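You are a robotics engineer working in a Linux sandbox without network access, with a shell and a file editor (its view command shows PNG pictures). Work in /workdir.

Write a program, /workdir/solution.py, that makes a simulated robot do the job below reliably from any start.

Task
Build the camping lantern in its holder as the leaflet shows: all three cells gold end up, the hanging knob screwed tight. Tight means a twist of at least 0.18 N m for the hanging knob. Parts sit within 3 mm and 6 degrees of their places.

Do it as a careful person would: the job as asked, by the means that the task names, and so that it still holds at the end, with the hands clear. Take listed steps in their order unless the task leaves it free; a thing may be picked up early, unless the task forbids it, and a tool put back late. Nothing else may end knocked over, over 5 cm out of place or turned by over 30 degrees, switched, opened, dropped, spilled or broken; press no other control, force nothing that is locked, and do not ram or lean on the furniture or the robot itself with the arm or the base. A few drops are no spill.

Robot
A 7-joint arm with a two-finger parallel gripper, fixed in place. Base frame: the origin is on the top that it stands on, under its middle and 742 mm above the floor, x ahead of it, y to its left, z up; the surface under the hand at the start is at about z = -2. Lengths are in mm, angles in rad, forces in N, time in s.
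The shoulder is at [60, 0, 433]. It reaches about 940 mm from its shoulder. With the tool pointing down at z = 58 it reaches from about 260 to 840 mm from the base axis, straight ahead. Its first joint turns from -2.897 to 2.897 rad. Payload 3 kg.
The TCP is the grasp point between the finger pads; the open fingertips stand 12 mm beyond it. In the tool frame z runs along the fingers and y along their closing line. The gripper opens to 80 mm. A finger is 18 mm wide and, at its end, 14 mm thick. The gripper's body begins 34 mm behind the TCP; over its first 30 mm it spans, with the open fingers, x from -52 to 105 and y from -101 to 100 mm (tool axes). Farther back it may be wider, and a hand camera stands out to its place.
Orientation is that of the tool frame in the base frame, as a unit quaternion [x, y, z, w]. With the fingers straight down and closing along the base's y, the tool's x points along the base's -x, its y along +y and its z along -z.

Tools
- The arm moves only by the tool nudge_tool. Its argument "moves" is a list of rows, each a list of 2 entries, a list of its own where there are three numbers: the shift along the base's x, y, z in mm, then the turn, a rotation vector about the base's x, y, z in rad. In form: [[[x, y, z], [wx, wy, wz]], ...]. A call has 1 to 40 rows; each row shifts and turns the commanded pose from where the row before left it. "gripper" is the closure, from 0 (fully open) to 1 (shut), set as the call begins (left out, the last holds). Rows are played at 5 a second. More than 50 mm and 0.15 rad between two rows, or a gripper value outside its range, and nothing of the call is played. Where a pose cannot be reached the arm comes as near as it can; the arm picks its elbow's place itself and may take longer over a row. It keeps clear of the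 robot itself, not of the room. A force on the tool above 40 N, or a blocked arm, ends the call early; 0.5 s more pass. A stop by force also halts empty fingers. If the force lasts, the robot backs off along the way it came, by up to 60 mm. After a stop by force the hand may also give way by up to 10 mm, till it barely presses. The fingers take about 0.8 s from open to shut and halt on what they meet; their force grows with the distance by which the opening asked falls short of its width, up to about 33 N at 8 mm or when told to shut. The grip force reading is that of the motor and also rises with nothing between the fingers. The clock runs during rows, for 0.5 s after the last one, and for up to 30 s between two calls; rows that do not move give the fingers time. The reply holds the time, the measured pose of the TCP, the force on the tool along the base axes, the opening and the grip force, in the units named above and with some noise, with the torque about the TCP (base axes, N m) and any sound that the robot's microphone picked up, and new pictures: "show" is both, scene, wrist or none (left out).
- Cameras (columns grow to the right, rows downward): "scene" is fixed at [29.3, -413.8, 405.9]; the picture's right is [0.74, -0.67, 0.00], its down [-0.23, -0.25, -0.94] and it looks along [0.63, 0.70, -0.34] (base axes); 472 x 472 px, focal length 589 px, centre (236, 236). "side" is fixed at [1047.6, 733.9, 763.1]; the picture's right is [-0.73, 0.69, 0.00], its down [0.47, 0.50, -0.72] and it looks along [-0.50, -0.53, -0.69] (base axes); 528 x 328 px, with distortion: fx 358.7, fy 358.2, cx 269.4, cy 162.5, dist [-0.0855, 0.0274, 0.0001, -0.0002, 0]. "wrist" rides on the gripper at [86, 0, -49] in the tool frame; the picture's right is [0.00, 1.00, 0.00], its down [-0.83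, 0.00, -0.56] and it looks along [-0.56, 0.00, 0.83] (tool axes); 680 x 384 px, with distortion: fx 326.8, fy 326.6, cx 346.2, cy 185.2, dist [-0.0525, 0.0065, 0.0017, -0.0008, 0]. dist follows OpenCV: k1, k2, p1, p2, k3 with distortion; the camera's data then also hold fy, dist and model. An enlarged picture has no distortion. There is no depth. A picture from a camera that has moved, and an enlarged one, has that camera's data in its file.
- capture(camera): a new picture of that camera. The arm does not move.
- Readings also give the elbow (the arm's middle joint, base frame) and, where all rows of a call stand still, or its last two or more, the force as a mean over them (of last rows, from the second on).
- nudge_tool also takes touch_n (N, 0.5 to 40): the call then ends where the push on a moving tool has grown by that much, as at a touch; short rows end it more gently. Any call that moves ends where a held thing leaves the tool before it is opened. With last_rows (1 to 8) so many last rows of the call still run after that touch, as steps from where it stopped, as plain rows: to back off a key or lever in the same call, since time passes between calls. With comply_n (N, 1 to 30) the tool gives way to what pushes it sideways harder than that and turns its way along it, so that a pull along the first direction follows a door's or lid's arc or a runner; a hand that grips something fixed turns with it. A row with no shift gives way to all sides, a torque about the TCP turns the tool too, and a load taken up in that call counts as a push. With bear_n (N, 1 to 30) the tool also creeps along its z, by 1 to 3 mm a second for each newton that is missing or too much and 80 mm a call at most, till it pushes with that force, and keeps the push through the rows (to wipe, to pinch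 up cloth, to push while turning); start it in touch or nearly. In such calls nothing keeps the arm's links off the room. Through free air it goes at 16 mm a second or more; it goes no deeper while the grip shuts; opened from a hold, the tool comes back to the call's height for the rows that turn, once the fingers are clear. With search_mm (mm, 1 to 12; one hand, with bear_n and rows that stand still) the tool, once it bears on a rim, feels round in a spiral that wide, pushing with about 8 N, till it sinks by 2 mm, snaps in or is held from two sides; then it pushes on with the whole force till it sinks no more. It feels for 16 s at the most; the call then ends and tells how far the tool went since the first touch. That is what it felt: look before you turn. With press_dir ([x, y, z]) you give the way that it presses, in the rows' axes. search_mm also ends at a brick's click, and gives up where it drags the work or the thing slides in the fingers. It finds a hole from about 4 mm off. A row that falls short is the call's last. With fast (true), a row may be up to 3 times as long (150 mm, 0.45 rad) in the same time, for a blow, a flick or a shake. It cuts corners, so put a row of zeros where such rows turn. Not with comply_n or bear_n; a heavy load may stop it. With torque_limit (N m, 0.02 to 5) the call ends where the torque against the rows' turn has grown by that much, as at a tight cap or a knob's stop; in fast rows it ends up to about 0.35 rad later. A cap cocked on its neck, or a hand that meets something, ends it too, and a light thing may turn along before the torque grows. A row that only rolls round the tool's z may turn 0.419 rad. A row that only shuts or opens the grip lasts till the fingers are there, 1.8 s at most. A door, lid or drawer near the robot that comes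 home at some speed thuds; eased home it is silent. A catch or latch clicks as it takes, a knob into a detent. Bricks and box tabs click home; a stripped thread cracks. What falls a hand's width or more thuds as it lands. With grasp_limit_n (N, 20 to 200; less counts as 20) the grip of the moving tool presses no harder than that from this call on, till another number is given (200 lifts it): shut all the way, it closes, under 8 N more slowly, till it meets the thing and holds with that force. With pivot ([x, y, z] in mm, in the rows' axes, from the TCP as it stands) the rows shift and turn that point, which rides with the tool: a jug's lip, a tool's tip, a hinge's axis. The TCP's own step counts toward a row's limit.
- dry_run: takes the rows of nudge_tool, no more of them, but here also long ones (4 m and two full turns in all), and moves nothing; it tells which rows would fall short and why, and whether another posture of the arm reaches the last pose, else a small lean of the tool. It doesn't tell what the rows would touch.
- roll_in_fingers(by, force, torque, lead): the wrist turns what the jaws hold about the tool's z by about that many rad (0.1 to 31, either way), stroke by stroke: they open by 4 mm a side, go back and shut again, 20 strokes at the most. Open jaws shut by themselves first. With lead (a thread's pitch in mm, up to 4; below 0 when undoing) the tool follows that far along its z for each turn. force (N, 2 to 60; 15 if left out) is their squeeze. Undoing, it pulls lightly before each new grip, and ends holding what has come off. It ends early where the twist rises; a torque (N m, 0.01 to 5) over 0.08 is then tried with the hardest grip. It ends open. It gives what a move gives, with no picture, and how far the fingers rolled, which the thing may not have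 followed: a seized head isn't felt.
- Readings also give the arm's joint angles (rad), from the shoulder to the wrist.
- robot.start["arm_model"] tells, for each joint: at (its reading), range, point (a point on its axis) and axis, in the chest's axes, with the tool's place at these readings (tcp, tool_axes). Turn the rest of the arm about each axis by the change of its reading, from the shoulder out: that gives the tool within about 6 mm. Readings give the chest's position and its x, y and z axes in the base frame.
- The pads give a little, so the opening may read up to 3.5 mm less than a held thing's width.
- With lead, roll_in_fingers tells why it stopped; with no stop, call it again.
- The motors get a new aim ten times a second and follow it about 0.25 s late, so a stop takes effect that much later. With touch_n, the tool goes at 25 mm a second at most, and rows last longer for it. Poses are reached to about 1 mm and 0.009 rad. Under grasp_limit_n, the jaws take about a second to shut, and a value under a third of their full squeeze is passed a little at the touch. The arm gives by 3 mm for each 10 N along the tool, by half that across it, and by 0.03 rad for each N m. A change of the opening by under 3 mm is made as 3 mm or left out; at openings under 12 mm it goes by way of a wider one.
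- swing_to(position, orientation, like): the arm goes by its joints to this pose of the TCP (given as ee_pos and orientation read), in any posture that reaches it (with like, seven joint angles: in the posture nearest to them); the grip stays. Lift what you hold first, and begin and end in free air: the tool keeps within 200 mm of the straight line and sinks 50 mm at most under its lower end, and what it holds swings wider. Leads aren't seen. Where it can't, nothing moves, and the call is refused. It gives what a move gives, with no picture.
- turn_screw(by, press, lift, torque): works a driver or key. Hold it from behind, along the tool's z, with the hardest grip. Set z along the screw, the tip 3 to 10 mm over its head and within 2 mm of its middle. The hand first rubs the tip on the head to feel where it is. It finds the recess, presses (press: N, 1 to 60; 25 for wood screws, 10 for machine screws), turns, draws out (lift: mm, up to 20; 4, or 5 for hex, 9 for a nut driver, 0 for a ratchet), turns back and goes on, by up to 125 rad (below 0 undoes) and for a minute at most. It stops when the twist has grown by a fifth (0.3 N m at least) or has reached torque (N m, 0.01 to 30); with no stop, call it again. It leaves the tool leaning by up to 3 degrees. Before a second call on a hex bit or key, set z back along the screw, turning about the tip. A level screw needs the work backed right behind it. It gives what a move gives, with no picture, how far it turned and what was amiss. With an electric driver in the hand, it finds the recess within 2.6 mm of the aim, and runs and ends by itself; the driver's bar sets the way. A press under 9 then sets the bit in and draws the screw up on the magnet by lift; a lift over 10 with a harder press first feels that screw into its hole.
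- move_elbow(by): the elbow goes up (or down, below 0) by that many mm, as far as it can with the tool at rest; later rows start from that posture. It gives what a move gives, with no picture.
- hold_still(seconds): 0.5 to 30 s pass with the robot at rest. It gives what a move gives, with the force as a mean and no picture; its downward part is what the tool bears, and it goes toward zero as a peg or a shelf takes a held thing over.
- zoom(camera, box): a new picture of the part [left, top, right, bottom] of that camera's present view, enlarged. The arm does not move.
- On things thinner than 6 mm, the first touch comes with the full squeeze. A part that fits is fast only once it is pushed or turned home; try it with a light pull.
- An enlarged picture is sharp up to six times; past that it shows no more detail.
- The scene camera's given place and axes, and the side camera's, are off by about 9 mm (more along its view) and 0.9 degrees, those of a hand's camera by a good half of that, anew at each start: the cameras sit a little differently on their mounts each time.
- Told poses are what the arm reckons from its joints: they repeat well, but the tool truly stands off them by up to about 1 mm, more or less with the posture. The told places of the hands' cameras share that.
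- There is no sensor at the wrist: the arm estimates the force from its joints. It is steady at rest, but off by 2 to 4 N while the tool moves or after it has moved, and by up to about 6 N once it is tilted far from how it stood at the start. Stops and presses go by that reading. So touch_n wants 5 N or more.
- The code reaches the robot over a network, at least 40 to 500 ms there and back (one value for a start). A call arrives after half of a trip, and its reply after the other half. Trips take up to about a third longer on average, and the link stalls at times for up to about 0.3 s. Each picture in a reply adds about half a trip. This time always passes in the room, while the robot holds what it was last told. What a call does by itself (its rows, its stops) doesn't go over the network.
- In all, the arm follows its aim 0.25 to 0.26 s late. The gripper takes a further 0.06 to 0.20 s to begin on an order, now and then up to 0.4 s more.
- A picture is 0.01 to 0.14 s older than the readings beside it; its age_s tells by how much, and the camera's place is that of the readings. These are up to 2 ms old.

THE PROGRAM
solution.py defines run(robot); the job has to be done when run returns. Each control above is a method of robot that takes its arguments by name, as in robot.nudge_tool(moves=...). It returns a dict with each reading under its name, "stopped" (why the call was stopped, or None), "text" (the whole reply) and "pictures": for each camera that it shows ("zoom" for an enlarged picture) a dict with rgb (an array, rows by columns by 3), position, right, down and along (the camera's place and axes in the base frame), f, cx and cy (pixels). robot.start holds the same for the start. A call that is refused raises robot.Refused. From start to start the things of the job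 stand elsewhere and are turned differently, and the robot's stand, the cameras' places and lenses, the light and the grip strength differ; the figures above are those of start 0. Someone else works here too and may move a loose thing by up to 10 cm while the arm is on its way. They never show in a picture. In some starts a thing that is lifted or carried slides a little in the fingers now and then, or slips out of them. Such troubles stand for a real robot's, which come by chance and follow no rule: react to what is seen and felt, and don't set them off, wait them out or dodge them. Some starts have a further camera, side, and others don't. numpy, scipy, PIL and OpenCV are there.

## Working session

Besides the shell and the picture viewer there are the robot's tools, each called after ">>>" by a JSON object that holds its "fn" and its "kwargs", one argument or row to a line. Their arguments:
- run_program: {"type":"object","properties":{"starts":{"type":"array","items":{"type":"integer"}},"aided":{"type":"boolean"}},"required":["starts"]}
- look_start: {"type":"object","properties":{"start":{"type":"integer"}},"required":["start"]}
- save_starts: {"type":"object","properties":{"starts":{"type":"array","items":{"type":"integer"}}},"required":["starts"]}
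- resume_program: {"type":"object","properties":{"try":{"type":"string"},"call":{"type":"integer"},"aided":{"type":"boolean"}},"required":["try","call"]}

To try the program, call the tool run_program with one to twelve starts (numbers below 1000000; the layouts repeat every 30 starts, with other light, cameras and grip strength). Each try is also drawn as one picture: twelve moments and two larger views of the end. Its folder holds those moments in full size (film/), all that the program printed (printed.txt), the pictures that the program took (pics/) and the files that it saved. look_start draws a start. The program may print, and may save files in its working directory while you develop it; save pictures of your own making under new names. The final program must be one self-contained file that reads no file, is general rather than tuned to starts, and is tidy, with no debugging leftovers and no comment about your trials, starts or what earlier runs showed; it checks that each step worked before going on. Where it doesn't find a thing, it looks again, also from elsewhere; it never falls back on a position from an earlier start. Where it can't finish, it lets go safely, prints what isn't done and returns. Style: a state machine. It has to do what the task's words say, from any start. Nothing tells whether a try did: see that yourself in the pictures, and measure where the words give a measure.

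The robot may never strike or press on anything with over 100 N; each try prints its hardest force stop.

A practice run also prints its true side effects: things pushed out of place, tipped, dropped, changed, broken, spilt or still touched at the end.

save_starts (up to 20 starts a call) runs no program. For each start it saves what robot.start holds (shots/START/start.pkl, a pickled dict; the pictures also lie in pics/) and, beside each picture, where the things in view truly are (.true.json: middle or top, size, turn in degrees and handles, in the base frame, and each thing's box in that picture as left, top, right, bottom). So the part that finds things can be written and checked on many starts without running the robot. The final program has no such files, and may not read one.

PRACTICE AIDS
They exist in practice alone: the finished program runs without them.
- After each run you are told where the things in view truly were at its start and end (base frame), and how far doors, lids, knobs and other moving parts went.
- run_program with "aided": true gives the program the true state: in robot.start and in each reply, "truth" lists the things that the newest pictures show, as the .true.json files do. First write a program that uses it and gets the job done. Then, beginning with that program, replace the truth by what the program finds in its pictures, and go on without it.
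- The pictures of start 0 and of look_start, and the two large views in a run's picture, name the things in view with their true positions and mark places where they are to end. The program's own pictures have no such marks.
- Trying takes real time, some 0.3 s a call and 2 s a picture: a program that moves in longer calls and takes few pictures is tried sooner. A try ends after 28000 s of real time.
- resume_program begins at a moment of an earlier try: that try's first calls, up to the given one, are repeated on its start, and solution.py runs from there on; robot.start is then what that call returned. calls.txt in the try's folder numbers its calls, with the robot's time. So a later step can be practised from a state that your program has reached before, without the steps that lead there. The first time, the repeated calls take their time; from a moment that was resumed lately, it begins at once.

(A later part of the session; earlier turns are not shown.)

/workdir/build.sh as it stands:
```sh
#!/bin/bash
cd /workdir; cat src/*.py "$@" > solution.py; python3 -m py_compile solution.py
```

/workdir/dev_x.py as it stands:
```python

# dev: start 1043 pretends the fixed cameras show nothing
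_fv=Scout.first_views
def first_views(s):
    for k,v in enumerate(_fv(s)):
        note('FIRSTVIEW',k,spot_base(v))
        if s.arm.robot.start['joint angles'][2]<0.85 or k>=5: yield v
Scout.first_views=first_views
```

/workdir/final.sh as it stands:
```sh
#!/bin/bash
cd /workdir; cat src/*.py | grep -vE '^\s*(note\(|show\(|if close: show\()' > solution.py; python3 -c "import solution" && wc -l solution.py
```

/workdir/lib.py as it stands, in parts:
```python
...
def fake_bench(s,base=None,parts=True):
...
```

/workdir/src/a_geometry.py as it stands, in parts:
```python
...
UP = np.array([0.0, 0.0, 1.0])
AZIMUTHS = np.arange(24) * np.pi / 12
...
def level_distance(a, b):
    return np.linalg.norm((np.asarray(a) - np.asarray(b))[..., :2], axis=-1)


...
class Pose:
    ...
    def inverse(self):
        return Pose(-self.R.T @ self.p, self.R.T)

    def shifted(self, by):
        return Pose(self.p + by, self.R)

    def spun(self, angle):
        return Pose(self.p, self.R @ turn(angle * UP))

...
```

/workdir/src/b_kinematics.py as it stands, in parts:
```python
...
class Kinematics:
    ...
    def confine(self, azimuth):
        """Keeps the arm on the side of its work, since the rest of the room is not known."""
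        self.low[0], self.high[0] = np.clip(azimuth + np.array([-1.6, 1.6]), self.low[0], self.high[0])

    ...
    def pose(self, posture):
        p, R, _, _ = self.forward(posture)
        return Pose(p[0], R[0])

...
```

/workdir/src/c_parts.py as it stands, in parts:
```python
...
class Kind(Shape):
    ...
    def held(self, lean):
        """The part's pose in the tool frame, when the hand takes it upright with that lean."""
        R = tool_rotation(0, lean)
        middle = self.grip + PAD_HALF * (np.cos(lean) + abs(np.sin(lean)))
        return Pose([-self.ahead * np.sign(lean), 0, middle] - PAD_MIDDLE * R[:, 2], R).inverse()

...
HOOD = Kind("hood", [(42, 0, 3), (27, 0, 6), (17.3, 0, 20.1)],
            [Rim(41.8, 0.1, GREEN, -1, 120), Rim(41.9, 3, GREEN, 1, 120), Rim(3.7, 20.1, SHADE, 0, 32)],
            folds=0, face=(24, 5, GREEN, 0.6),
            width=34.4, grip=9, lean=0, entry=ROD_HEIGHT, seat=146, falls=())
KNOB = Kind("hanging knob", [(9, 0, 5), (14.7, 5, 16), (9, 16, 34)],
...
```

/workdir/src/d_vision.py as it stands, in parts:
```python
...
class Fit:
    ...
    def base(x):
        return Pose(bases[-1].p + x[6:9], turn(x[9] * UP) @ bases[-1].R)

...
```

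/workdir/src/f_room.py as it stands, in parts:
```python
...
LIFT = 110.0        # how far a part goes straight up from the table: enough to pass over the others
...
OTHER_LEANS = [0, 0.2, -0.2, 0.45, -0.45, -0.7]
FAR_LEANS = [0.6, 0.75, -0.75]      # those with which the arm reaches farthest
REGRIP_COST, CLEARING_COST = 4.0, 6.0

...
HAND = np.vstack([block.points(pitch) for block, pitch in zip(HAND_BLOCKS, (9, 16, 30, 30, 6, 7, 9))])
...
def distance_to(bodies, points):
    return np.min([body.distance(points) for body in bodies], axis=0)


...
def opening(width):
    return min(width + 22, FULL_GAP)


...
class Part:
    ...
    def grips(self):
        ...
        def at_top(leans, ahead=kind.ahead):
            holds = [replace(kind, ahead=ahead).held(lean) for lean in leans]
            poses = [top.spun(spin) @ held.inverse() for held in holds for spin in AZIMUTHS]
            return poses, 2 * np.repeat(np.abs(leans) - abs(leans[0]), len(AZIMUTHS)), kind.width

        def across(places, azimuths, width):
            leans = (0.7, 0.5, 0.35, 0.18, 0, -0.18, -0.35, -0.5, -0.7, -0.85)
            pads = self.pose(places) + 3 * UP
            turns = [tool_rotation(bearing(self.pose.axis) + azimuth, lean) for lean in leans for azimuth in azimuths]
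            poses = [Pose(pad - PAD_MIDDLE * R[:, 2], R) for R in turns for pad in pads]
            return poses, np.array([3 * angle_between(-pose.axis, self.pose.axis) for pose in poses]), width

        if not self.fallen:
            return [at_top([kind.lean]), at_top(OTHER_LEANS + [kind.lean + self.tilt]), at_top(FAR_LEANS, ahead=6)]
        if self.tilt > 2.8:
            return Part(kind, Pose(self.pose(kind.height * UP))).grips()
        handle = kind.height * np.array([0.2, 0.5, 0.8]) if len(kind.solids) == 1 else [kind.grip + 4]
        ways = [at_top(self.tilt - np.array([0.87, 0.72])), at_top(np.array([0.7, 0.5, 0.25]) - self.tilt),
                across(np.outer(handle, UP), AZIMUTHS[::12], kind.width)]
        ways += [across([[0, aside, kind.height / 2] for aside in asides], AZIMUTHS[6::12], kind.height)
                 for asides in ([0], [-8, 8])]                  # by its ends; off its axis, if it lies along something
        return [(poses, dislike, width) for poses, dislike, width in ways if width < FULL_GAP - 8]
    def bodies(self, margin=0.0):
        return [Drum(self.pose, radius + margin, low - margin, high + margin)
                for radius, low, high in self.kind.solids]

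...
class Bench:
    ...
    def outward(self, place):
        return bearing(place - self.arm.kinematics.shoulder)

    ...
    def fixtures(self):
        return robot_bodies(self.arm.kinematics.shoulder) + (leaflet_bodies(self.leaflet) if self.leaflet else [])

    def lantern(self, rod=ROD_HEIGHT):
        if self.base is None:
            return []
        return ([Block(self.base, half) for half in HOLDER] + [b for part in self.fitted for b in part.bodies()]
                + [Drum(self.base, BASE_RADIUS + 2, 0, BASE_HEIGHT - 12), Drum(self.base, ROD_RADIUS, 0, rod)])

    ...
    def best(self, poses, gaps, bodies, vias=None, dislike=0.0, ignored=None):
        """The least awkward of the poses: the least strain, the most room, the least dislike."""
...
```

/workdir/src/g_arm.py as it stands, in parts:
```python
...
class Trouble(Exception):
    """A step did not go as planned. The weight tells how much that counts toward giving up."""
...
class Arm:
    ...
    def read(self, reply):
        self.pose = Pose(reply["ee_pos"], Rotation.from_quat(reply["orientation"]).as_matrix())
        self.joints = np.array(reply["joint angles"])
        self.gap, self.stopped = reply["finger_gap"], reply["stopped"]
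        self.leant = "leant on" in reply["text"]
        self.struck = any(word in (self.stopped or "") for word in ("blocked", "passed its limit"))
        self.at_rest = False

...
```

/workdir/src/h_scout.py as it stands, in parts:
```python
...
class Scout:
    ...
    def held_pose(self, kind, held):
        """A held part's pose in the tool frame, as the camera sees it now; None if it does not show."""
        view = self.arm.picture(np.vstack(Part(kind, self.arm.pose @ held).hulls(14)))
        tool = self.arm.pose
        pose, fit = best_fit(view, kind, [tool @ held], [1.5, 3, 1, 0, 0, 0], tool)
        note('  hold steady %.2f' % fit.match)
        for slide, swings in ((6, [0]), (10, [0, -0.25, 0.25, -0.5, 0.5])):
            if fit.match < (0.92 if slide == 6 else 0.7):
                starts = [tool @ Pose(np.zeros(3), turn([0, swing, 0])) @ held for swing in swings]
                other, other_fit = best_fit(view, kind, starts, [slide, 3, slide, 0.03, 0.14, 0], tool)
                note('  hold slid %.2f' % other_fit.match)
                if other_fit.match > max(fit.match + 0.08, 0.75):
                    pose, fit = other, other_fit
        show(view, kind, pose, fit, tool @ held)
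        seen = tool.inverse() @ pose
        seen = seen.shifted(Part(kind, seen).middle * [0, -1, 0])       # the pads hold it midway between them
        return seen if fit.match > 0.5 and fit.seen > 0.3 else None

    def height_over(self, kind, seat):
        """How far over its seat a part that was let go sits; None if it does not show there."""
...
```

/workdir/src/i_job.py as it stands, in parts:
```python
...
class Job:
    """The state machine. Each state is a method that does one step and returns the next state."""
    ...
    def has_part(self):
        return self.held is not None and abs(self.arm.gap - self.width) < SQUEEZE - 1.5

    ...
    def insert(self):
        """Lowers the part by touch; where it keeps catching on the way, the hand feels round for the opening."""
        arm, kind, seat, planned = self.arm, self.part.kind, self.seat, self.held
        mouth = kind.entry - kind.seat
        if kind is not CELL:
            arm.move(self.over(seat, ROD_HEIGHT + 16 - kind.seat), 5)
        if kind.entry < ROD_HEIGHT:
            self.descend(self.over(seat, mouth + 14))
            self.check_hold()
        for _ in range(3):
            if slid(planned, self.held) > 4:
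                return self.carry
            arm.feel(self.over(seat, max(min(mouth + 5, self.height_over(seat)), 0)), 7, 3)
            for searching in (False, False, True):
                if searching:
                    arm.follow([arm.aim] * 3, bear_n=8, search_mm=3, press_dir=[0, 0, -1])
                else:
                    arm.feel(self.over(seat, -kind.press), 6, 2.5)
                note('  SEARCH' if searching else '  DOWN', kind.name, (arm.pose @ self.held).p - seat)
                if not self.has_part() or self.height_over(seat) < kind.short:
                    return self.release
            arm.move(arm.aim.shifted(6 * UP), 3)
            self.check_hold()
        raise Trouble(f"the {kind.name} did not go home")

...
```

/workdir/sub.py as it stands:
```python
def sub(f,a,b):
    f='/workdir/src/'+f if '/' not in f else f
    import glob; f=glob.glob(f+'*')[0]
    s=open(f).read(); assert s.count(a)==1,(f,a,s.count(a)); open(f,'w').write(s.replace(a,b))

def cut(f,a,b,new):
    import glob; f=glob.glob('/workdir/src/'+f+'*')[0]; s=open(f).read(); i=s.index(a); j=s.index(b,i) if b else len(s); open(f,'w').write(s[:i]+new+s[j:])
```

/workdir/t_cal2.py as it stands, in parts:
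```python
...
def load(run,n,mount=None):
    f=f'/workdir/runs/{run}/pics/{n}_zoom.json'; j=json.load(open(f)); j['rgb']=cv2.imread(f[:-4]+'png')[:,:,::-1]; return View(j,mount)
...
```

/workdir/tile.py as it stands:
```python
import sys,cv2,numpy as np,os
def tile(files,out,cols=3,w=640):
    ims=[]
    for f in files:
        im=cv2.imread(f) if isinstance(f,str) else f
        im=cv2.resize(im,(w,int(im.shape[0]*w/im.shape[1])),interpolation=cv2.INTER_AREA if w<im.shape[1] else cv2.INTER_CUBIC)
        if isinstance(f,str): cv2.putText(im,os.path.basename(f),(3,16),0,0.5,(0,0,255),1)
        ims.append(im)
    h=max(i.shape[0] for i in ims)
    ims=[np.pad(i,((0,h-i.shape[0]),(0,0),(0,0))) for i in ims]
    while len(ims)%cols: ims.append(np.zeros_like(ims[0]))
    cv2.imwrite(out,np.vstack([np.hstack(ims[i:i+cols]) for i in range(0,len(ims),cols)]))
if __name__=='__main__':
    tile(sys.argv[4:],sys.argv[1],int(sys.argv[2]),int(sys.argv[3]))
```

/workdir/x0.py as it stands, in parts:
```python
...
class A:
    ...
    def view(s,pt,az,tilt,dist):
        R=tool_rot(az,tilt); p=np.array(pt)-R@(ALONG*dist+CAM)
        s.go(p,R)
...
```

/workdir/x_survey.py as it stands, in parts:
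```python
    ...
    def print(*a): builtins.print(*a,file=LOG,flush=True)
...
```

View /tmp/t.png

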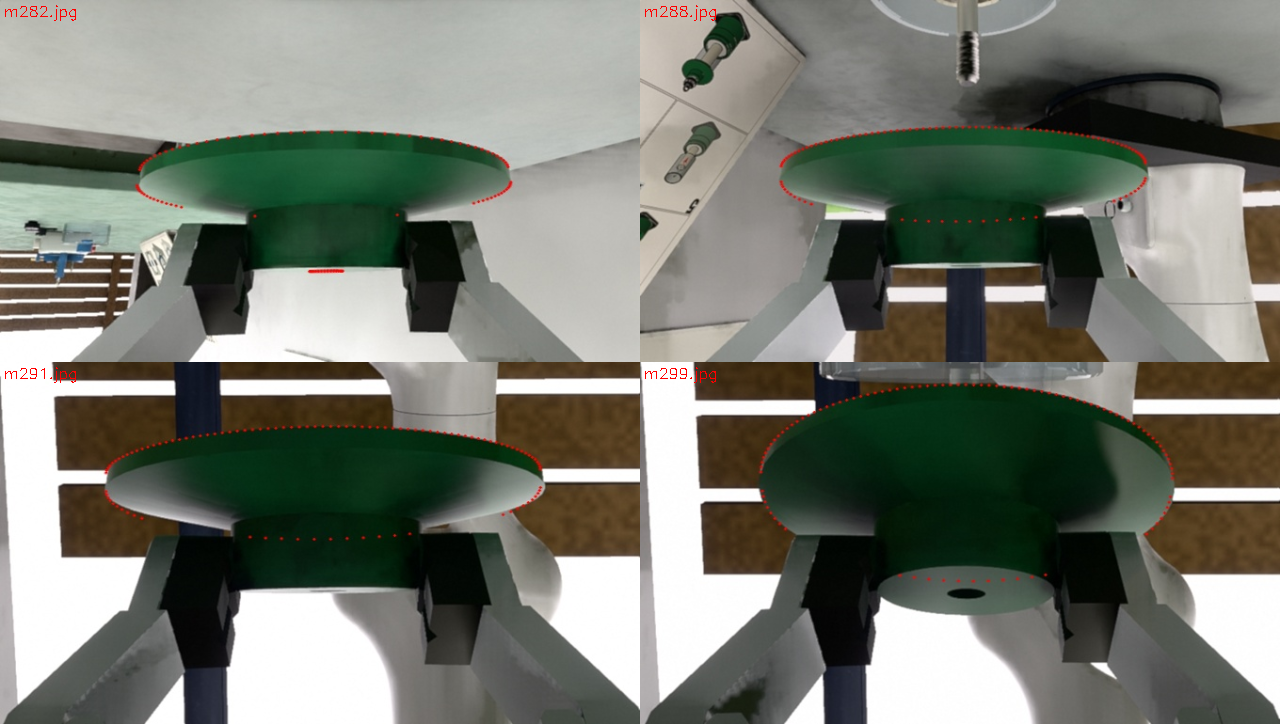

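```bash
cd /workdir; python3 - <<'EOF'
from sub import *
sub('f_','''FAR_LEANS = [0.6, 0.75, -0.75]      # those with which the arm reaches farthest
''','''FAR_LEAN = -0.82    # with which the arm reaches farthest
''')
sub('f_','at_top(FAR_LEANS, ahead=6)','at_top([FAR_LEAN], ahead=6)')
sub('h_','''                if other_fit.match > max(fit.match + 0.08, 0.75):
''','''                mirrored = kind is HOOD and (other.inverse() @ view.pose).p[2] < 0      # its brim, as if from below
                if other_fit.match > max(fit.match + 0.08, 0.75) and not mirrored:
''')
sub('i_','''                if not self.has_part() or self.height_over(seat) < kind.short:
''','''                if level_distance((arm.pose @ self.held).p, seat) > 6:
                    raise Trouble(f"the {kind.name} has come down beside its place")
                if not self.has_part() or self.height_over(seat) < kind.short:
''')
EOF
grep -h -E "  (SEARCH|DOWN) " runs/0[3-6]*/log.txt | python3 -c "
import sys,re,numpy as np
L=[(np.hypot(*np.array(re.search(r'\[(.*)\]',l)[1].split(),float)[:2]),l.strip()) for l in sys.stdin]; print(len(L)); [print(x) for x in sorted(L)[-6:]]"
python3 t_all.py "[161,1050]"; : > dev_x.py; ./build.sh dev.py dev_x.py
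```

```text
704
(np.float64(3.3277770358003256), 'SEARCH cell [ 0.5   3.29 -1.29]')
(np.float64(3.3948490393535913), 'SEARCH hanging knob [-3.37  0.41  6.07]')
(np.float64(3.5820804011077136), 'SEARCH hanging knob [-2.88 -2.13  6.08]')
(np.float64(5.351233502660858), 'SEARCH hanging knob [-2.54  4.71 11.33]')
(np.float64(7.437344956367157), 'SEARCH hanging knob [-5.46  5.05  6.72]')
(np.float64(16.748450674614652), 'SEARCH hood [16.41  3.35 -4.28]')
161  hood@848=INF
```

>>> {"fn": "run_program", "kwargs": {
  "starts": [161,1043],
  "aided": true
}}

```text
start 161: the program ran to its end; ended at 466 s after 298 calls; force stops 0; side effects: none; picture: runs/066_start161/film.png
truly, at the start (base frame, mm): large cell middle [428.0, 533.0, 17.0], turned 143.0 degrees; large cell middle [278.0, 269.0, 17.0], turned 55.0 degrees; large cell middle [143.0, 350.0, 17.0], turned 156.0 degrees; lamp deck middle [39.0, 318.0, 38.0], turned -45.0 degrees; diffuser tube middle [211.0, 368.0, 26.0], turned 139.0 degrees; lantern globe middle [559.0, 399.0, 27.0], turned 2.0 degrees; lantern hood middle [534.0, 704.0, 2.0], turned -156.0 degrees; hanging knob middle [274.0, 564.0, 9.0], turned -151.0 degrees; lantern base middle [337.0, 440.0, 86.0], turned 46.0 degrees; lantern leaflet middle [69.0, 623.0, 125.0], turned 36.0 degrees
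truly, at the end (base frame, mm): large cell middle [317.0, 435.0, 37.0], turned -12.0 degrees; large cell middle [343.0, 461.0, 37.0], turned 108.0 degrees; large cell middle [352.0, 426.0, 37.0], turned 8.0 degrees; lamp deck middle [337.0, 440.0, 92.0], turned -90.0 degrees; diffuser tube middle [337.0, 440.0, 102.0], turned 124.0 degrees; lantern globe middle [337.0, 440.0, 103.0], turned 17.0 degrees; lantern hood middle [534.0, 704.0, 2.0], turned -156.0 degrees; hanging knob middle [274.0, 564.0, 9.0], turned -151.0 degrees; lantern base middle [337.0, 440.0, 86.0], turned 45.0 degrees
inspect: the hand cannot get at the hood
inspect: the hand cannot get at the hood
inspect: the hand cannot get at the hood
inspect: the hand cannot get at the hood
Not done: hood, hanging knob

start 1043: the program ran to its end; ended at 858 s after 443 calls; force stops 0; side effects: none; picture: runs/066_start1043/film.png
truly, at the start (base frame, mm): large cell middle [299.0, 546.0, 16.0], turned -85.0 degrees; large cell middle [463.0, 377.0, 16.0], turned -49.0 degrees; large cell middle [381.0, 491.0, 16.0], turned -126.0 degrees; lamp deck middle [458.0, 709.0, 36.0], turned 136.0 degrees; diffuser tube middle [249.0, 506.0, 24.0], turned 101.0 degrees; lantern globe middle [60.0, 422.0, 26.0], turned -1.0 degrees; lantern hood middle [231.0, 293.0, 1.0], turned 42.0 degrees; hanging knob middle [143.0, 372.0, 8.0], turned -126.0 degrees; lantern base middle [306.0, 407.0, 84.0], turned -141.0 degrees
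truly, at the end (base frame, mm): large cell middle [292.0, 423.0, 36.0], turned -50.0 degrees; large cell middle [327.0, 411.0, 36.0], turned -114.0 degrees; large cell middle [298.0, 387.0, 36.0], turned 152.0 degrees; lamp deck middle [305.0, 407.0, 90.0], turned 93.0 degrees; diffuser tube middle [305.0, 406.0, 100.0], turned 86.0 degrees; lantern globe middle [306.0, 408.0, 101.0], turned -156.0 degrees; lantern hood middle [306.0, 407.0, 146.0], turned 74.0 degrees; hanging knob middle [306.0, 407.0, 173.0], turned 166.0 degrees; lantern base middle [306.0, 407.0, 84.0], turned -140.0 degrees
grip: the cell is no longer where it was
grip: the way up ended early (stopped in row 6: the held thing left the tool; the commanded pose is now the measured one)
carry: a swing ended early (the held thing left the tool; the commanded pose is now the measured one)
The lantern is built.
```

```bash
cd /workdir; cat > t_far4.py <<'EOF'
exec(open('lib.py').read())
B=fake_bench(161); part=[p for p in B.loose if p.kind is HOOD][0]; B.loose=[part]; kind=HOOD
for ahead in (4,6,7):
    out=[]
    for lean in (0.5,0.6,0.7,-0.5,-0.55,-0.6,-0.65,-0.7,-0.75,-0.82):
        poses=[part.pose.spun(s)@replace(kind,ahead=ahead).held(lean).inverse() for s in AZIMUTHS]
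        room=distance_to(part.bodies(),np.array([p(HAND) for p in poses])).min(axis=1)
        R=B.best(poses,[opening(kind.width),kind.width],B.lantern()+B.fixtures(),[p.shifted(LIFT*UP) for p in poses],np.where(room>3,0,np.inf),part)
        out.append(f'{lean}:{R.cost:.1f}')
    print(ahead,*out)
EOF
python3 t_far4.py; grep -l "SEARCH hanging knob \[-5.46" runs/*/log.txt; grep -h -A12 "SEARCH hanging knob \[-5.46" runs/*/log.txt | cut -c1-160
```

```text
4 0.5:inf 0.6:inf 0.7:inf -0.5:inf -0.55:inf -0.6:inf -0.65:inf -0.7:inf -0.75:inf -0.82:inf
6 0.5:inf 0.6:inf 0.7:inf -0.5:inf -0.55:inf -0.6:inf -0.65:inf -0.7:inf -0.75:inf -0.82:inf
7 0.5:inf 0.6:5.3 0.7:inf -0.5:inf -0.55:5.5 -0.6:inf -0.65:inf -0.7:inf -0.75:inf -0.82:inf
runs/053_start132/log.txt
  SEARCH hanging knob [-5.46  5.05  6.72]
STATE release
   #346 nudge 2 {'gripper': 0.51875} t594 [561.  135.6 186.3] F [-1.2 -0.3  1.5] g 38.8   heard: thud
   #347 nudge 4  t596 [561.2 135.3 241.4] F [-0.1 -1.9 -0.2] g 38.8   
STATE verify
   #348 hold_ 0 {'seconds': 0.5} t597 [561.2 135.2 241.4] F [-0.1 -1.9  0. ] g 38.8   
  see 349 hanging knob [570.71 129.09 167.32] d(fwd,left,up) [-0.65  1.22  0.43] tilt [0. 0.] m0.14 s1.00
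  route [110] 53.34
   #350 swing 0  t599 [620.4 130.4 350.5] F [-0.5  1.2 -0.6] g 38.8  dq0.01 
   #351 hold_ 0 {'seconds': 0.5} t600 [620.3 130.4 350. ] F [-0.4  1.3 -0.5] g 38.8   
  see 352 hanging knob [569.89 129.67 174.76] d(fwd,left,up) [0.18 0.65 7.87] tilt [0. 0.] m0.10 s1.00
VERIFY hanging knob None
TROUBLE the hanging knob is not in its place
```

```bash
cd /workdir; python3 - <<'EOF'
from sub import *
sub('f_','''FAR_LEAN = -0.82    # with which the arm reaches farthest
''','''FAR_LEANS = [-0.55, -0.7, 0.6]      # those with which the arm reaches farthest
''')
sub('f_','at_top([FAR_LEAN], ahead=6)','at_top(FAR_LEANS, ahead=7)')
sub('c_','seat=146, falls=())','seat=146, falls=(), leans=(-0.5, 0.4))')
EOF
python3 t_all.py "[161,1050]"; ./build.sh dev.py dev_x.py
```

```text
161  hood@848=9.1
```

>>> {"fn": "run_program", "kwargs": {
  "starts": [161],
  "aided": true
}}

```text
start 161: the program ran to its end; ended at 517 s after 318 calls; force stops 0; side effects: none; picture: runs/067_start161/film.png
truly, at the start (base frame, mm): large cell middle [428.0, 533.0, 17.0], turned 143.0 degrees; large cell middle [278.0, 269.0, 17.0], turned 55.0 degrees; large cell middle [143.0, 350.0, 17.0], turned 156.0 degrees; lamp deck middle [39.0, 318.0, 38.0], turned -45.0 degrees; diffuser tube middle [211.0, 368.0, 26.0], turned 139.0 degrees; lantern globe middle [559.0, 399.0, 27.0], turned 2.0 degrees; lantern hood middle [534.0, 704.0, 2.0], turned -156.0 degrees; hanging knob middle [274.0, 564.0, 9.0], turned -151.0 degrees; lantern base middle [337.0, 440.0, 86.0], turned 46.0 degrees; lantern leaflet middle [69.0, 623.0, 125.0], turned 36.0 degrees
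truly, at the end (base frame, mm): large cell middle [316.0, 435.0, 37.0], turned -11.0 degrees; large cell middle [342.0, 461.0, 37.0], turned 107.0 degrees; large cell middle [352.0, 425.0, 37.0], turned 8.0 degrees; lamp deck middle [337.0, 440.0, 92.0], turned -90.0 degrees; diffuser tube middle [336.0, 439.0, 102.0], turned 124.0 degrees; lantern globe middle [337.0, 441.0, 103.0], turned 17.0 degrees; lantern hood middle [604.0, 672.0, 2.0], turned -157.0 degrees; hanging knob middle [274.0, 564.0, 9.0], turned -151.0 degrees; lantern base middle [337.0, 440.0, 86.0], turned 45.0 degrees
grip: the hood is no longer where it was
inspect: the hand cannot get at the hood
inspect: the hand cannot get at the hood
inspect: the hand cannot get at the hood
inspect: the hand cannot get at the hood
Not done: hood, hanging knob
```

```bash
cd /workdir; python3 mkresume.py 161:6; python3 - <<'EOF'
import pickle
D=pickle.load(open('runs/066_start161/data.pkl','rb'))
f=lambda t:f'Pose({t[0].tolist()},np.array({t[1].tolist()}))'
open('dev_x.py','a').write(f'''
def find_holder(job):
    job.arm.mount={f(D['mount'])}; job.bench.base={f(D['base'])}; job.arm.kinematics.confine(job.bench.outward(job.bench.base.p))
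    job.scout.calibrate=lambda v:None
    return job.find_leaflet
Job.find_holder=find_holder
''')
EOF
./build.sh dev.py dev_x.py; tail -2 runs/066_start161/calls.txt
```

```text
296 465.9 s hold_still
297 466.1 s zoom
```

>>> {"fn": "resume_program", "kwargs": {
  "try": "066_start161",
  "call": 297,
  "aided": true
}}

```text
start 161: the program ran to its end; ended at 826 s after 135 calls; force stops 0; side effects: none; picture: runs/068_start161/film.png
truly, at the start (base frame, mm): large cell middle [428.0, 533.0, 17.0], turned 143.0 degrees; large cell middle [278.0, 269.0, 17.0], turned 55.0 degrees; large cell middle [143.0, 350.0, 17.0], turned 156.0 degrees; lamp deck middle [39.0, 318.0, 38.0], turned -45.0 degrees; diffuser tube middle [211.0, 368.0, 26.0], turned 139.0 degrees; lantern globe middle [559.0, 399.0, 27.0], turned 2.0 degrees; lantern hood middle [534.0, 704.0, 2.0], turned -156.0 degrees; hanging knob middle [274.0, 564.0, 9.0], turned -151.0 degrees; lantern base middle [337.0, 440.0, 86.0], turned 46.0 degrees; lantern leaflet middle [69.0, 623.0, 125.0], turned 36.0 degrees
truly, at the end (base frame, mm): large cell middle [317.0, 434.0, 37.0], turned -11.0 degrees; large cell middle [342.0, 461.0, 37.0], turned 110.0 degrees; large cell middle [352.0, 426.0, 37.0], turned 10.0 degrees; lamp deck middle [337.0, 441.0, 92.0], turned -89.0 degrees; diffuser tube middle [337.0, 441.0, 102.0], turned 87.0 degrees; lantern globe middle [336.0, 441.0, 103.0], turned 19.0 degrees; lantern hood middle [337.0, 441.0, 148.0], turned -20.0 degrees; hanging knob middle [337.0, 440.0, 175.0], turned 144.0 degrees; lantern base middle [337.0, 440.0, 86.0], turned 47.0 degrees
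The lantern is built.
```

```bash
cd /workdir; grep -E "GRIP|SETDOWN" runs/068_start161/log.txt | cut -c1-100; : > dev_x.py; ./final.sh; awk 'length>120' solution.py; grep -nE "note\(|show\(|pickle|truth|open\(" solution.py; python3 -m pyflakes solution.py 2>&1 | head; cp solution.py /tmp/final_v6.py; cp -r src /tmp/src_v12
```

```text
GRIP hood [533.51 703.66  -7.13] [1.31 0.6 ] 8.72 [ 0.81  1.23  0.25  1.14  0.12  0.25 -0.59]
SETDOWN hood [485.53 301.31  20.95] 0.34
GRIP hood [476.62 298.39  -7.13] [1.57 0.  ] 0.13 [ 0.56  0.51  0.05  2.31 -0.08  0.32 -0.89]
GRIP hanging knob [273.49 564.3   -7.13] [2.62 0.  ] 1.63 [ 1.23  0.68 -0.02  1.97  0.03  0.49 -1.43
1791 solution.py
python3.13: No module named pyflakes
```

>>> {"fn": "run_program", "kwargs": {
  "starts": [168,169,170,171,172,173,174,175,176,177,178,179]
}}

```text
start 168: the program ran to its end; ended at 722 s after 338 calls; force stops 0; side effects: none; picture: runs/069_start168/film.png
truly, at the start (base frame, mm): large cell middle [258.0, 658.0, 21.0], turned 111.0 degrees; large cell middle [367.0, 626.0, 21.0], turned -35.0 degrees; large cell middle [368.0, 478.0, 21.0], turned -128.0 degrees; lamp deck middle [435.0, 674.0, 41.0], turned -144.0 degrees; diffuser tube middle [169.0, 597.0, 30.0], turned -11.0 degrees; lantern globe middle [16.0, 588.0, 31.0], turned 24.0 degrees; lantern hood middle [51.0, 322.0, 6.0], turned -25.0 degrees; hanging knob middle [42.0, 471.0, 13.0], turned -149.0 degrees; lantern base middle [222.0, 513.0, 90.0], turned -139.0 degrees; lantern leaflet middle [503.0, 319.0, 129.0], turned -135.0 degrees
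truly, at the end (base frame, mm): large cell middle [243.0, 517.0, 41.0], turned 156.0 degrees; large cell middle [207.0, 529.0, 41.0], turned 154.0 degrees; large cell middle [216.0, 492.0, 41.0], turned 103.0 degrees; lamp deck middle [222.0, 513.0, 95.0], turned -128.0 degrees; diffuser tube middle [221.0, 512.0, 106.0], turned -9.0 degrees; lantern globe middle [221.0, 512.0, 107.0], turned -5.0 degrees; lantern hood middle [221.0, 512.0, 152.0], turned -39.0 degrees; hanging knob middle [222.0, 513.0, 179.0], turned 147.0 degrees; lantern base middle [222.0, 513.0, 90.0], turned -138.0 degrees
The lantern is built.

start 169: the program ran to its end; ended at 749 s after 364 calls; force stops 0; side effects: none; picture: runs/069_start169/film.png
truly, at the start (base frame, mm): large cell middle [379.0, 188.0, 16.0], turned -34.0 degrees; large cell middle [275.0, 285.0, 16.0], turned 168.0 degrees; large cell middle [246.0, 384.0, 16.0], turned 36.0 degrees; lamp deck middle [318.0, 70.0, 36.0], turned -51.0 degrees; diffuser tube middle [695.0, 356.0, 24.0], turned -19.0 degrees; lantern globe middle [476.0, 466.0, 26.0], turned -24.0 degrees; lantern hood middle [622.0, 148.0, 1.0], turned -134.0 degrees; hanging knob middle [465.0, 150.0, 8.0], turned -172.0 degrees; lantern base middle [441.0, 283.0, 84.0], turned 2.0 degrees; lantern leaflet middle [450.0, 621.0, 123.0], turned 0.0 degrees
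truly, at the end (base frame, mm): large cell middle [458.0, 294.0, 36.0], turned 43.0 degrees; large cell middle [442.0, 262.0, 36.0], turned 19.0 degrees; large cell middle [421.0, 293.0, 36.0], turned 136.0 degrees; lamp deck middle [441.0, 283.0, 90.0], turned 115.0 degrees; diffuser tube middle [441.0, 283.0, 100.0], turned -18.0 degrees; lantern globe middle [441.0, 283.0, 102.0], turned -38.0 degrees; lantern hood middle [440.0, 283.0, 147.0], turned -102.0 degrees; hanging knob middle [441.0, 283.0, 174.0], turned 156.0 degrees; lantern base middle [441.0, 283.0, 84.0], turned 3.0 degrees; lantern leaflet middle [450.0, 621.0, 123.0], turned 0.0 degrees
grip: the hood is no longer where it was
The lantern is built.

start 170: the program ran to its end; ended at 809 s after 408 calls; force stops 0; side effects: none; picture: runs/069_start170/film.png
truly, at the start (base frame, mm): large cell middle [384.0, 236.0, 15.0], turned -59.0 degrees; large cell middle [749.0, 362.0, 15.0], turned -63.0 degrees; large cell middle [728.0, 201.0, 15.0], turned -123.0 degrees; lamp deck middle [564.0, 373.0, 36.0], turned 25.0 degrees; diffuser tube middle [335.0, 48.0, 24.0], turned -144.0 degrees; lantern globe middle [412.0, 109.0, 25.0], turned -66.0 degrees; lantern hood middle [660.0, 111.0, 0.0], turned -171.0 degrees; hanging knob middle [241.0, 140.0, 7.0], turned 113.0 degrees; lantern base middle [595.0, 229.0, 84.0], turned -179.0 degrees
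truly, at the end (base frame, mm): large cell middle [613.0, 219.0, 35.0], turned 32.0 degrees; large cell middle [593.0, 250.0, 35.0], turned 87.0 degrees; large cell middle [577.0, 218.0, 35.0], turned 167.0 degrees; lamp deck middle [594.0, 229.0, 90.0], turned 7.0 degrees; diffuser tube middle [594.0, 230.0, 100.0], turned 8.0 degrees; lantern globe middle [594.0, 229.0, 101.0], turned -55.0 degrees; lantern hood middle [594.0, 229.0, 146.0], turned -169.0 degrees; hanging knob middle [595.0, 229.0, 173.0], turned 9.0 degrees; lantern base middle [595.0, 229.0, 84.0], turned -178.0 degrees
grip: the way up ended early (stopped in row 6: the held thing left the tool; the commanded pose is now the measured one)
grip: the way up ended early (stopped in row 5: the held thing left the tool; the commanded pose is now the measured one)
The lantern is built.

start 171: the program ran to its end; ended at 681 s after 357 calls; force stops 0; side effects: none; picture: runs/069_start171/film.png
truly, at the start (base frame, mm): large cell middle [393.0, 149.0, 21.0], turned 69.0 degrees; large cell middle [215.0, 46.0, 21.0], turned 25.0 degrees; large cell middle [376.0, 287.0, 21.0], turned 176.0 degrees; lamp deck middle [251.0, 201.0, 41.0], turned 169.0 degrees; diffuser tube middle [622.0, 263.0, 29.0], turned -2.0 degrees; lantern globe middle [738.0, 265.0, 31.0], turned 96.0 degrees; lantern hood middle [691.0, 160.0, 6.0], turned -99.0 degrees; hanging knob middle [663.0, -52.0, 13.0], turned 23.0 degrees; lantern base middle [514.0, 163.0, 89.0], turned -4.0 degrees; lantern leaflet middle [490.0, 497.0, 128.0], turned 2.0 degrees
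truly, at the end (base frame, mm): large cell middle [532.0, 173.0, 41.0], turned -159.0 degrees; large cell middle [496.0, 174.0, 41.0], turned -166.0 degrees; large cell middle [513.0, 142.0, 41.0], turned 87.0 degrees; lamp deck middle [514.0, 164.0, 95.0], turned 150.0 degrees; diffuser tube middle [514.0, 164.0, 105.0], turned -1.0 degrees; lantern globe middle [515.0, 164.0, 107.0], turned 97.0 degrees; lantern hood middle [514.0, 164.0, 152.0], turned -99.0 degrees; hanging knob middle [514.0, 163.0, 179.0], turned 14.0 degrees; lantern base middle [514.0, 163.0, 89.0], turned -3.0 degrees
The lantern is built.

start 172: the program ran to its end; ended at 835 s after 401 calls; force stops 0; side effects: hl cell2 on the floor; picture: runs/069_start172/film.png
truly, at the start (base frame, mm): large cell middle [296.0, -569.0, 22.0], turned 175.0 degrees; large cell middle [342.0, -761.0, 22.0], turned -164.0 degrees; large cell middle [94.0, -349.0, 22.0], turned -178.0 degrees; lamp deck middle [20.0, -785.0, 42.0], turned -14.0 degrees; diffuser tube middle [357.0, -326.0, 30.0], turned 168.0 degrees; lantern globe middle [163.0, -365.0, 32.0], turned 147.0 degrees; lantern hood middle [159.0, -205.0, 7.0], turned 75.0 degrees; hanging knob middle [240.0, -348.0, 14.0], turned 0.0 degrees; lantern leaflet middle [-80.0, -440.0, 129.0], turned 77.0 degrees; lantern base middle [172.0, -502.0, 90.0], turned 88.0 degrees
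truly, at the end (base frame, mm): large cell middle [162.0, -484.0, 42.0], turned 91.0 degrees; large cell middle [378.0, -1084.0, -730.0], turned 78.0 degrees; large cell middle [194.0, -504.0, 42.0], turned 127.0 degrees; lamp deck middle [20.0, -785.0, 42.0], turned -14.0 degrees; diffuser tube middle [357.0, -326.0, 30.0], turned 168.0 degrees; lantern globe middle [365.0, -452.0, 32.0], turned 133.0 degrees; lantern hood middle [159.0, -205.0, 7.0], turned 75.0 degrees; hanging knob middle [240.0, -348.0, 14.0], turned 0.0 degrees
carry: a swing ended early (the held thing left the tool; the commanded pose is now the measured one)
survey: no cell is to be seen
survey: no cell is to be seen
Not done: cell, lamp deck, diffuser tube, globe, hood, hanging knob

start 173: the program ran to its end; ended at 695 s after 349 calls; force stops 0; side effects: none; picture: runs/069_start173/film.png
truly, at the start (base frame, mm): large cell middle [299.0, 546.0, 20.0], turned -85.0 degrees; large cell middle [464.0, 376.0, 20.0], turned -49.0 degrees; large cell middle [381.0, 490.0, 20.0], turned -126.0 degrees; lamp deck middle [458.0, 708.0, 40.0], turned 136.0 degrees; diffuser tube middle [249.0, 506.0, 28.0], turned 100.0 degrees; lantern globe middle [60.0, 422.0, 30.0], turned -1.0 degrees; lantern hood middle [231.0, 293.0, 5.0], turned 42.0 degrees; hanging knob middle [143.0, 372.0, 12.0], turned -126.0 degrees; lantern base middle [306.0, 407.0, 88.0], turned -141.0 degrees; lantern leaflet middle [521.0, 204.0, 127.0], turned -132.0 degrees
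truly, at the end (base frame, mm): large cell middle [299.0, 387.0, 40.0], turned 127.0 degrees; large cell middle [327.0, 410.0, 40.0], turned -114.0 degrees; large cell middle [292.0, 423.0, 40.0], turned -23.0 degrees; lamp deck middle [305.0, 407.0, 94.0], turned -13.0 degrees; diffuser tube middle [305.0, 407.0, 104.0], turned 86.0 degrees; lantern globe middle [306.0, 407.0, 105.0], turned -30.0 degrees; lantern hood middle [306.0, 407.0, 150.0], turned 43.0 degrees; hanging knob middle [306.0, 407.0, 177.0], turned -177.0 degrees; lantern base middle [306.0, 407.0, 88.0], turned -140.0 degrees
The lantern is built.

start 174: the program ran to its end; ended at 706 s after 340 calls; force stops 0; side effects: none; picture: runs/069_start174/film.png
truly, at the start (base frame, mm): large cell middle [153.0, 655.0, 19.0], turned -120.0 degrees; large cell middle [387.0, 733.0, 19.0], turned -170.0 degrees; large cell middle [331.0, 637.0, 19.0], turned -140.0 degrees; lamp deck middle [283.0, 751.0, 40.0], turned -33.0 degrees; diffuser tube middle [433.0, 611.0, 28.0], turned -77.0 degrees; lantern globe middle [189.0, 408.0, 29.0], turned 8.0 degrees; lantern hood middle [41.0, 600.0, 4.0], turned -149.0 degrees; hanging knob middle [55.0, 479.0, 11.0], turned -158.0 degrees; lantern leaflet middle [494.0, 327.0, 127.0], turned -129.0 degrees; lantern base middle [256.0, 563.0, 88.0], turned -133.0 degrees
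truly, at the end (base frame, mm): large cell middle [251.0, 542.0, 39.0], turned -78.0 degrees; large cell middle [276.0, 570.0, 39.0], turned -96.0 degrees; large cell middle [240.0, 577.0, 39.0], turned 12.0 degrees; lamp deck middle [256.0, 562.0, 94.0], turned -31.0 degrees; diffuser tube middle [255.0, 562.0, 104.0], turned -63.0 degrees; lantern globe middle [255.0, 562.0, 105.0], turned 8.0 degrees; lantern hood middle [256.0, 563.0, 150.0], turned -179.0 degrees; hanging knob middle [256.0, 563.0, 177.0], turned 135.0 degrees; lantern base middle [256.0, 563.0, 88.0], turned -132.0 degrees
The lantern is built.

start 175: the program ran to its end; ended at 839 s after 404 calls; force stops 0; side effects: none; picture: runs/069_start175/film.png
truly, at the start (base frame, mm): large cell middle [442.0, 565.0, 20.0], turned -27.0 degrees; large cell middle [88.0, 431.0, 20.0], turned 54.0 degrees; large cell middle [165.0, 358.0, 20.0], turned 170.0 degrees; lamp deck middle [216.0, 618.0, 40.0], turned -64.0 degrees; diffuser tube middle [242.0, 722.0, 29.0], turned 46.0 degrees; lantern globe middle [438.0, 398.0, 30.0], turned -149.0 degrees; lantern hood middle [452.0, 743.0, 5.0], turned -58.0 degrees; hanging knob middle [464.0, 479.0, 12.0], turned 135.0 degrees; lantern base middle [235.0, 469.0, 89.0], turned 48.0 degrees; lantern leaflet middle [-24.0, 704.0, 128.0], turned 48.0 degrees
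truly, at the end (base frame, mm): large cell middle [251.0, 456.0, 40.0], turned -30.0 degrees; large cell middle [215.0, 462.0, 40.0], turned 165.0 degrees; large cell middle [238.0, 490.0, 40.0], turned 141.0 degrees; lamp deck middle [234.0, 469.0, 94.0], turned -63.0 degrees; diffuser tube middle [234.0, 469.0, 105.0], turned 46.0 degrees; lantern globe middle [234.0, 469.0, 106.0], turned -129.0 degrees; lantern hood middle [235.0, 469.0, 151.0], turned 77.0 degrees; hanging knob middle [235.0, 469.0, 178.0], turned 118.0 degrees; lantern base middle [235.0, 469.0, 89.0], turned 49.0 degrees
grip: the cell is no longer where it was
The lantern is built.

start 176: the program ran to its end; ended at 847 s after 354 calls; force stops 0; side effects: none; picture: runs/069_start176/film.png
truly, at the start (base frame, mm): large cell middle [496.0, 61.0, 16.0], turned -57.0 degrees; large cell middle [413.0, 342.0, 16.0], turned 126.0 degrees; large cell middle [476.0, 318.0, 16.0], turned 1.0 degrees; lamp deck middle [187.0, 138.0, 36.0], turned -133.0 degrees; diffuser tube middle [685.0, 267.0, 24.0], turned 125.0 degrees; lantern globe middle [684.0, 346.0, 26.0], turned -143.0 degrees; lantern hood middle [663.0, 79.0, 1.0], turned 78.0 degrees; hanging knob middle [799.0, 129.0, 8.0], turned 73.0 degrees; lantern base middle [546.0, 222.0, 84.0], turned 6.0 degrees; lantern leaflet middle [622.0, 556.0, 123.0], turned 4.0 degrees
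truly, at the end (base frame, mm): large cell middle [527.0, 230.0, 36.0], turned 139.0 degrees; large cell middle [548.0, 201.0, 36.0], turned 29.0 degrees; large cell middle [562.0, 234.0, 36.0], turned -33.0 degrees; lamp deck middle [546.0, 222.0, 90.0], turned 77.0 degrees; diffuser tube middle [546.0, 223.0, 100.0], turned 124.0 degrees; lantern globe middle [546.0, 223.0, 102.0], turned -143.0 degrees; lantern hood middle [547.0, 222.0, 147.0], turned 92.0 degrees; hanging knob middle [546.0, 222.0, 174.0], turned 60.0 degrees; lantern base middle [546.0, 222.0, 84.0], turned 7.0 degrees
The lantern is built.

start 177: the program ran to its end; ended at 677 s after 351 calls; force stops 0; side effects: none; picture: runs/069_start177/film.png
truly, at the start (base frame, mm): large cell middle [677.0, 130.0, 20.0], turned -166.0 degrees; large cell middle [828.0, 141.0, 20.0], turned 122.0 degrees; large cell middle [734.0, 183.0, 20.0], turned -166.0 degrees; lamp deck middle [676.0, 301.0, 40.0], turned -12.0 degrees; diffuser tube middle [533.0, 413.0, 28.0], turned 77.0 degrees; lantern globe middle [428.0, 75.0, 30.0], turned 108.0 degrees; lantern hood middle [269.0, 67.0, 5.0], turned -158.0 degrees; hanging knob middle [362.0, 176.0, 12.0], turned -113.0 degrees; lantern leaflet middle [613.0, -152.0, 127.0], turned 180.0 degrees
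truly, at the end (base frame, mm): large cell middle [569.0, 212.0, 40.0], turned -30.0 degrees; large cell middle [553.0, 179.0, 40.0], turned 116.0 degrees; large cell middle [590.0, 181.0, 40.0], turned -132.0 degrees; lamp deck middle [571.0, 191.0, 94.0], turned -11.0 degrees; diffuser tube middle [570.0, 191.0, 104.0], turned 65.0 degrees; lantern globe middle [572.0, 191.0, 105.0], turned 124.0 degrees; lantern hood middle [570.0, 191.0, 150.0], turned -52.0 degrees; hanging knob middle [571.0, 191.0, 177.0], turned -168.0 degrees; lantern base middle [571.0, 191.0, 88.0], turned -177.0 degrees
The lantern is built.

start 178: the program ran to its end; ended at 706 s after 349 calls; force stops 0; side effects: none; picture: runs/069_start178/film.png
truly, at the start (base frame, mm): large cell middle [408.0, 506.0, 21.0], turned 78.0 degrees; large cell middle [667.0, 458.0, 21.0], turned 156.0 degrees; large cell middle [566.0, 479.0, 21.0], turned -11.0 degrees; lamp deck middle [501.0, 551.0, 41.0], turned -64.0 degrees; diffuser tube middle [327.0, 296.0, 29.0], turned 106.0 degrees; lantern globe middle [417.0, 138.0, 31.0], turned 172.0 degrees; lantern hood middle [617.0, 291.0, 6.0], turned 162.0 degrees; hanging knob middle [231.0, 272.0, 13.0], turned -165.0 degrees; lantern base middle [480.0, 369.0, 89.0], turned -131.0 degrees; lantern leaflet middle [724.0, 135.0, 128.0], turned -131.0 degrees
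truly, at the end (base frame, mm): large cell middle [500.0, 376.0, 41.0], turned -82.0 degrees; large cell middle [464.0, 382.0, 41.0], turned 37.0 degrees; large cell middle [476.0, 348.0, 41.0], turned -62.0 degrees; lamp deck middle [480.0, 369.0, 95.0], turned -79.0 degrees; diffuser tube middle [480.0, 370.0, 105.0], turned 107.0 degrees; lantern globe middle [480.0, 369.0, 107.0], turned -172.0 degrees; lantern hood middle [481.0, 368.0, 152.0], turned 164.0 degrees; hanging knob middle [480.0, 369.0, 179.0], turned 146.0 degrees; lantern base middle [480.0, 369.0, 89.0], turned -130.0 degrees; lantern leaflet middle [724.0, 135.0, 128.0], turned -131.0 degrees
The lantern is built.

start 179: the program ran to its end; ended at 790 s after 367 calls; force stops 0; side effects: none; picture: runs/069_start179/film.png
truly, at the start (base frame, mm): large cell middle [186.0, 745.0, 24.0], turned 87.0 degrees; large cell middle [78.0, 377.0, 24.0], turned -75.0 degrees; large cell middle [49.0, 557.0, 24.0], turned -77.0 degrees; lamp deck middle [-19.0, 313.0, 45.0], turned 124.0 degrees; diffuser tube middle [231.0, 430.0, 33.0], turned 7.0 degrees; lantern globe middle [58.0, 693.0, 34.0], turned 25.0 degrees; lantern hood middle [313.0, 665.0, 9.0], turned -131.0 degrees; hanging knob middle [411.0, 674.0, 16.0], turned -153.0 degrees; lantern base middle [156.0, 542.0, 93.0], turned 95.0 degrees; lantern leaflet middle [-163.0, 619.0, 132.0], turned 107.0 degrees
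truly, at the end (base frame, mm): large cell middle [143.0, 559.0, 44.0], turned -162.0 degrees; large cell middle [147.0, 523.0, 44.0], turned 175.0 degrees; large cell middle [177.0, 544.0, 44.0], turned -131.0 degrees; lamp deck middle [155.0, 541.0, 99.0], turned 95.0 degrees; diffuser tube middle [155.0, 541.0, 109.0], turned 23.0 degrees; lantern globe middle [154.0, 541.0, 110.0], turned 26.0 degrees; lantern hood middle [156.0, 542.0, 155.0], turned -101.0 degrees; hanging knob middle [156.0, 542.0, 182.0], turned -180.0 degrees; lantern base middle [156.0, 542.0, 93.0], turned 96.0 degrees; lantern leaflet middle [-163.0, 619.0, 132.0], turned 107.0 degrees
The lantern is built.
```

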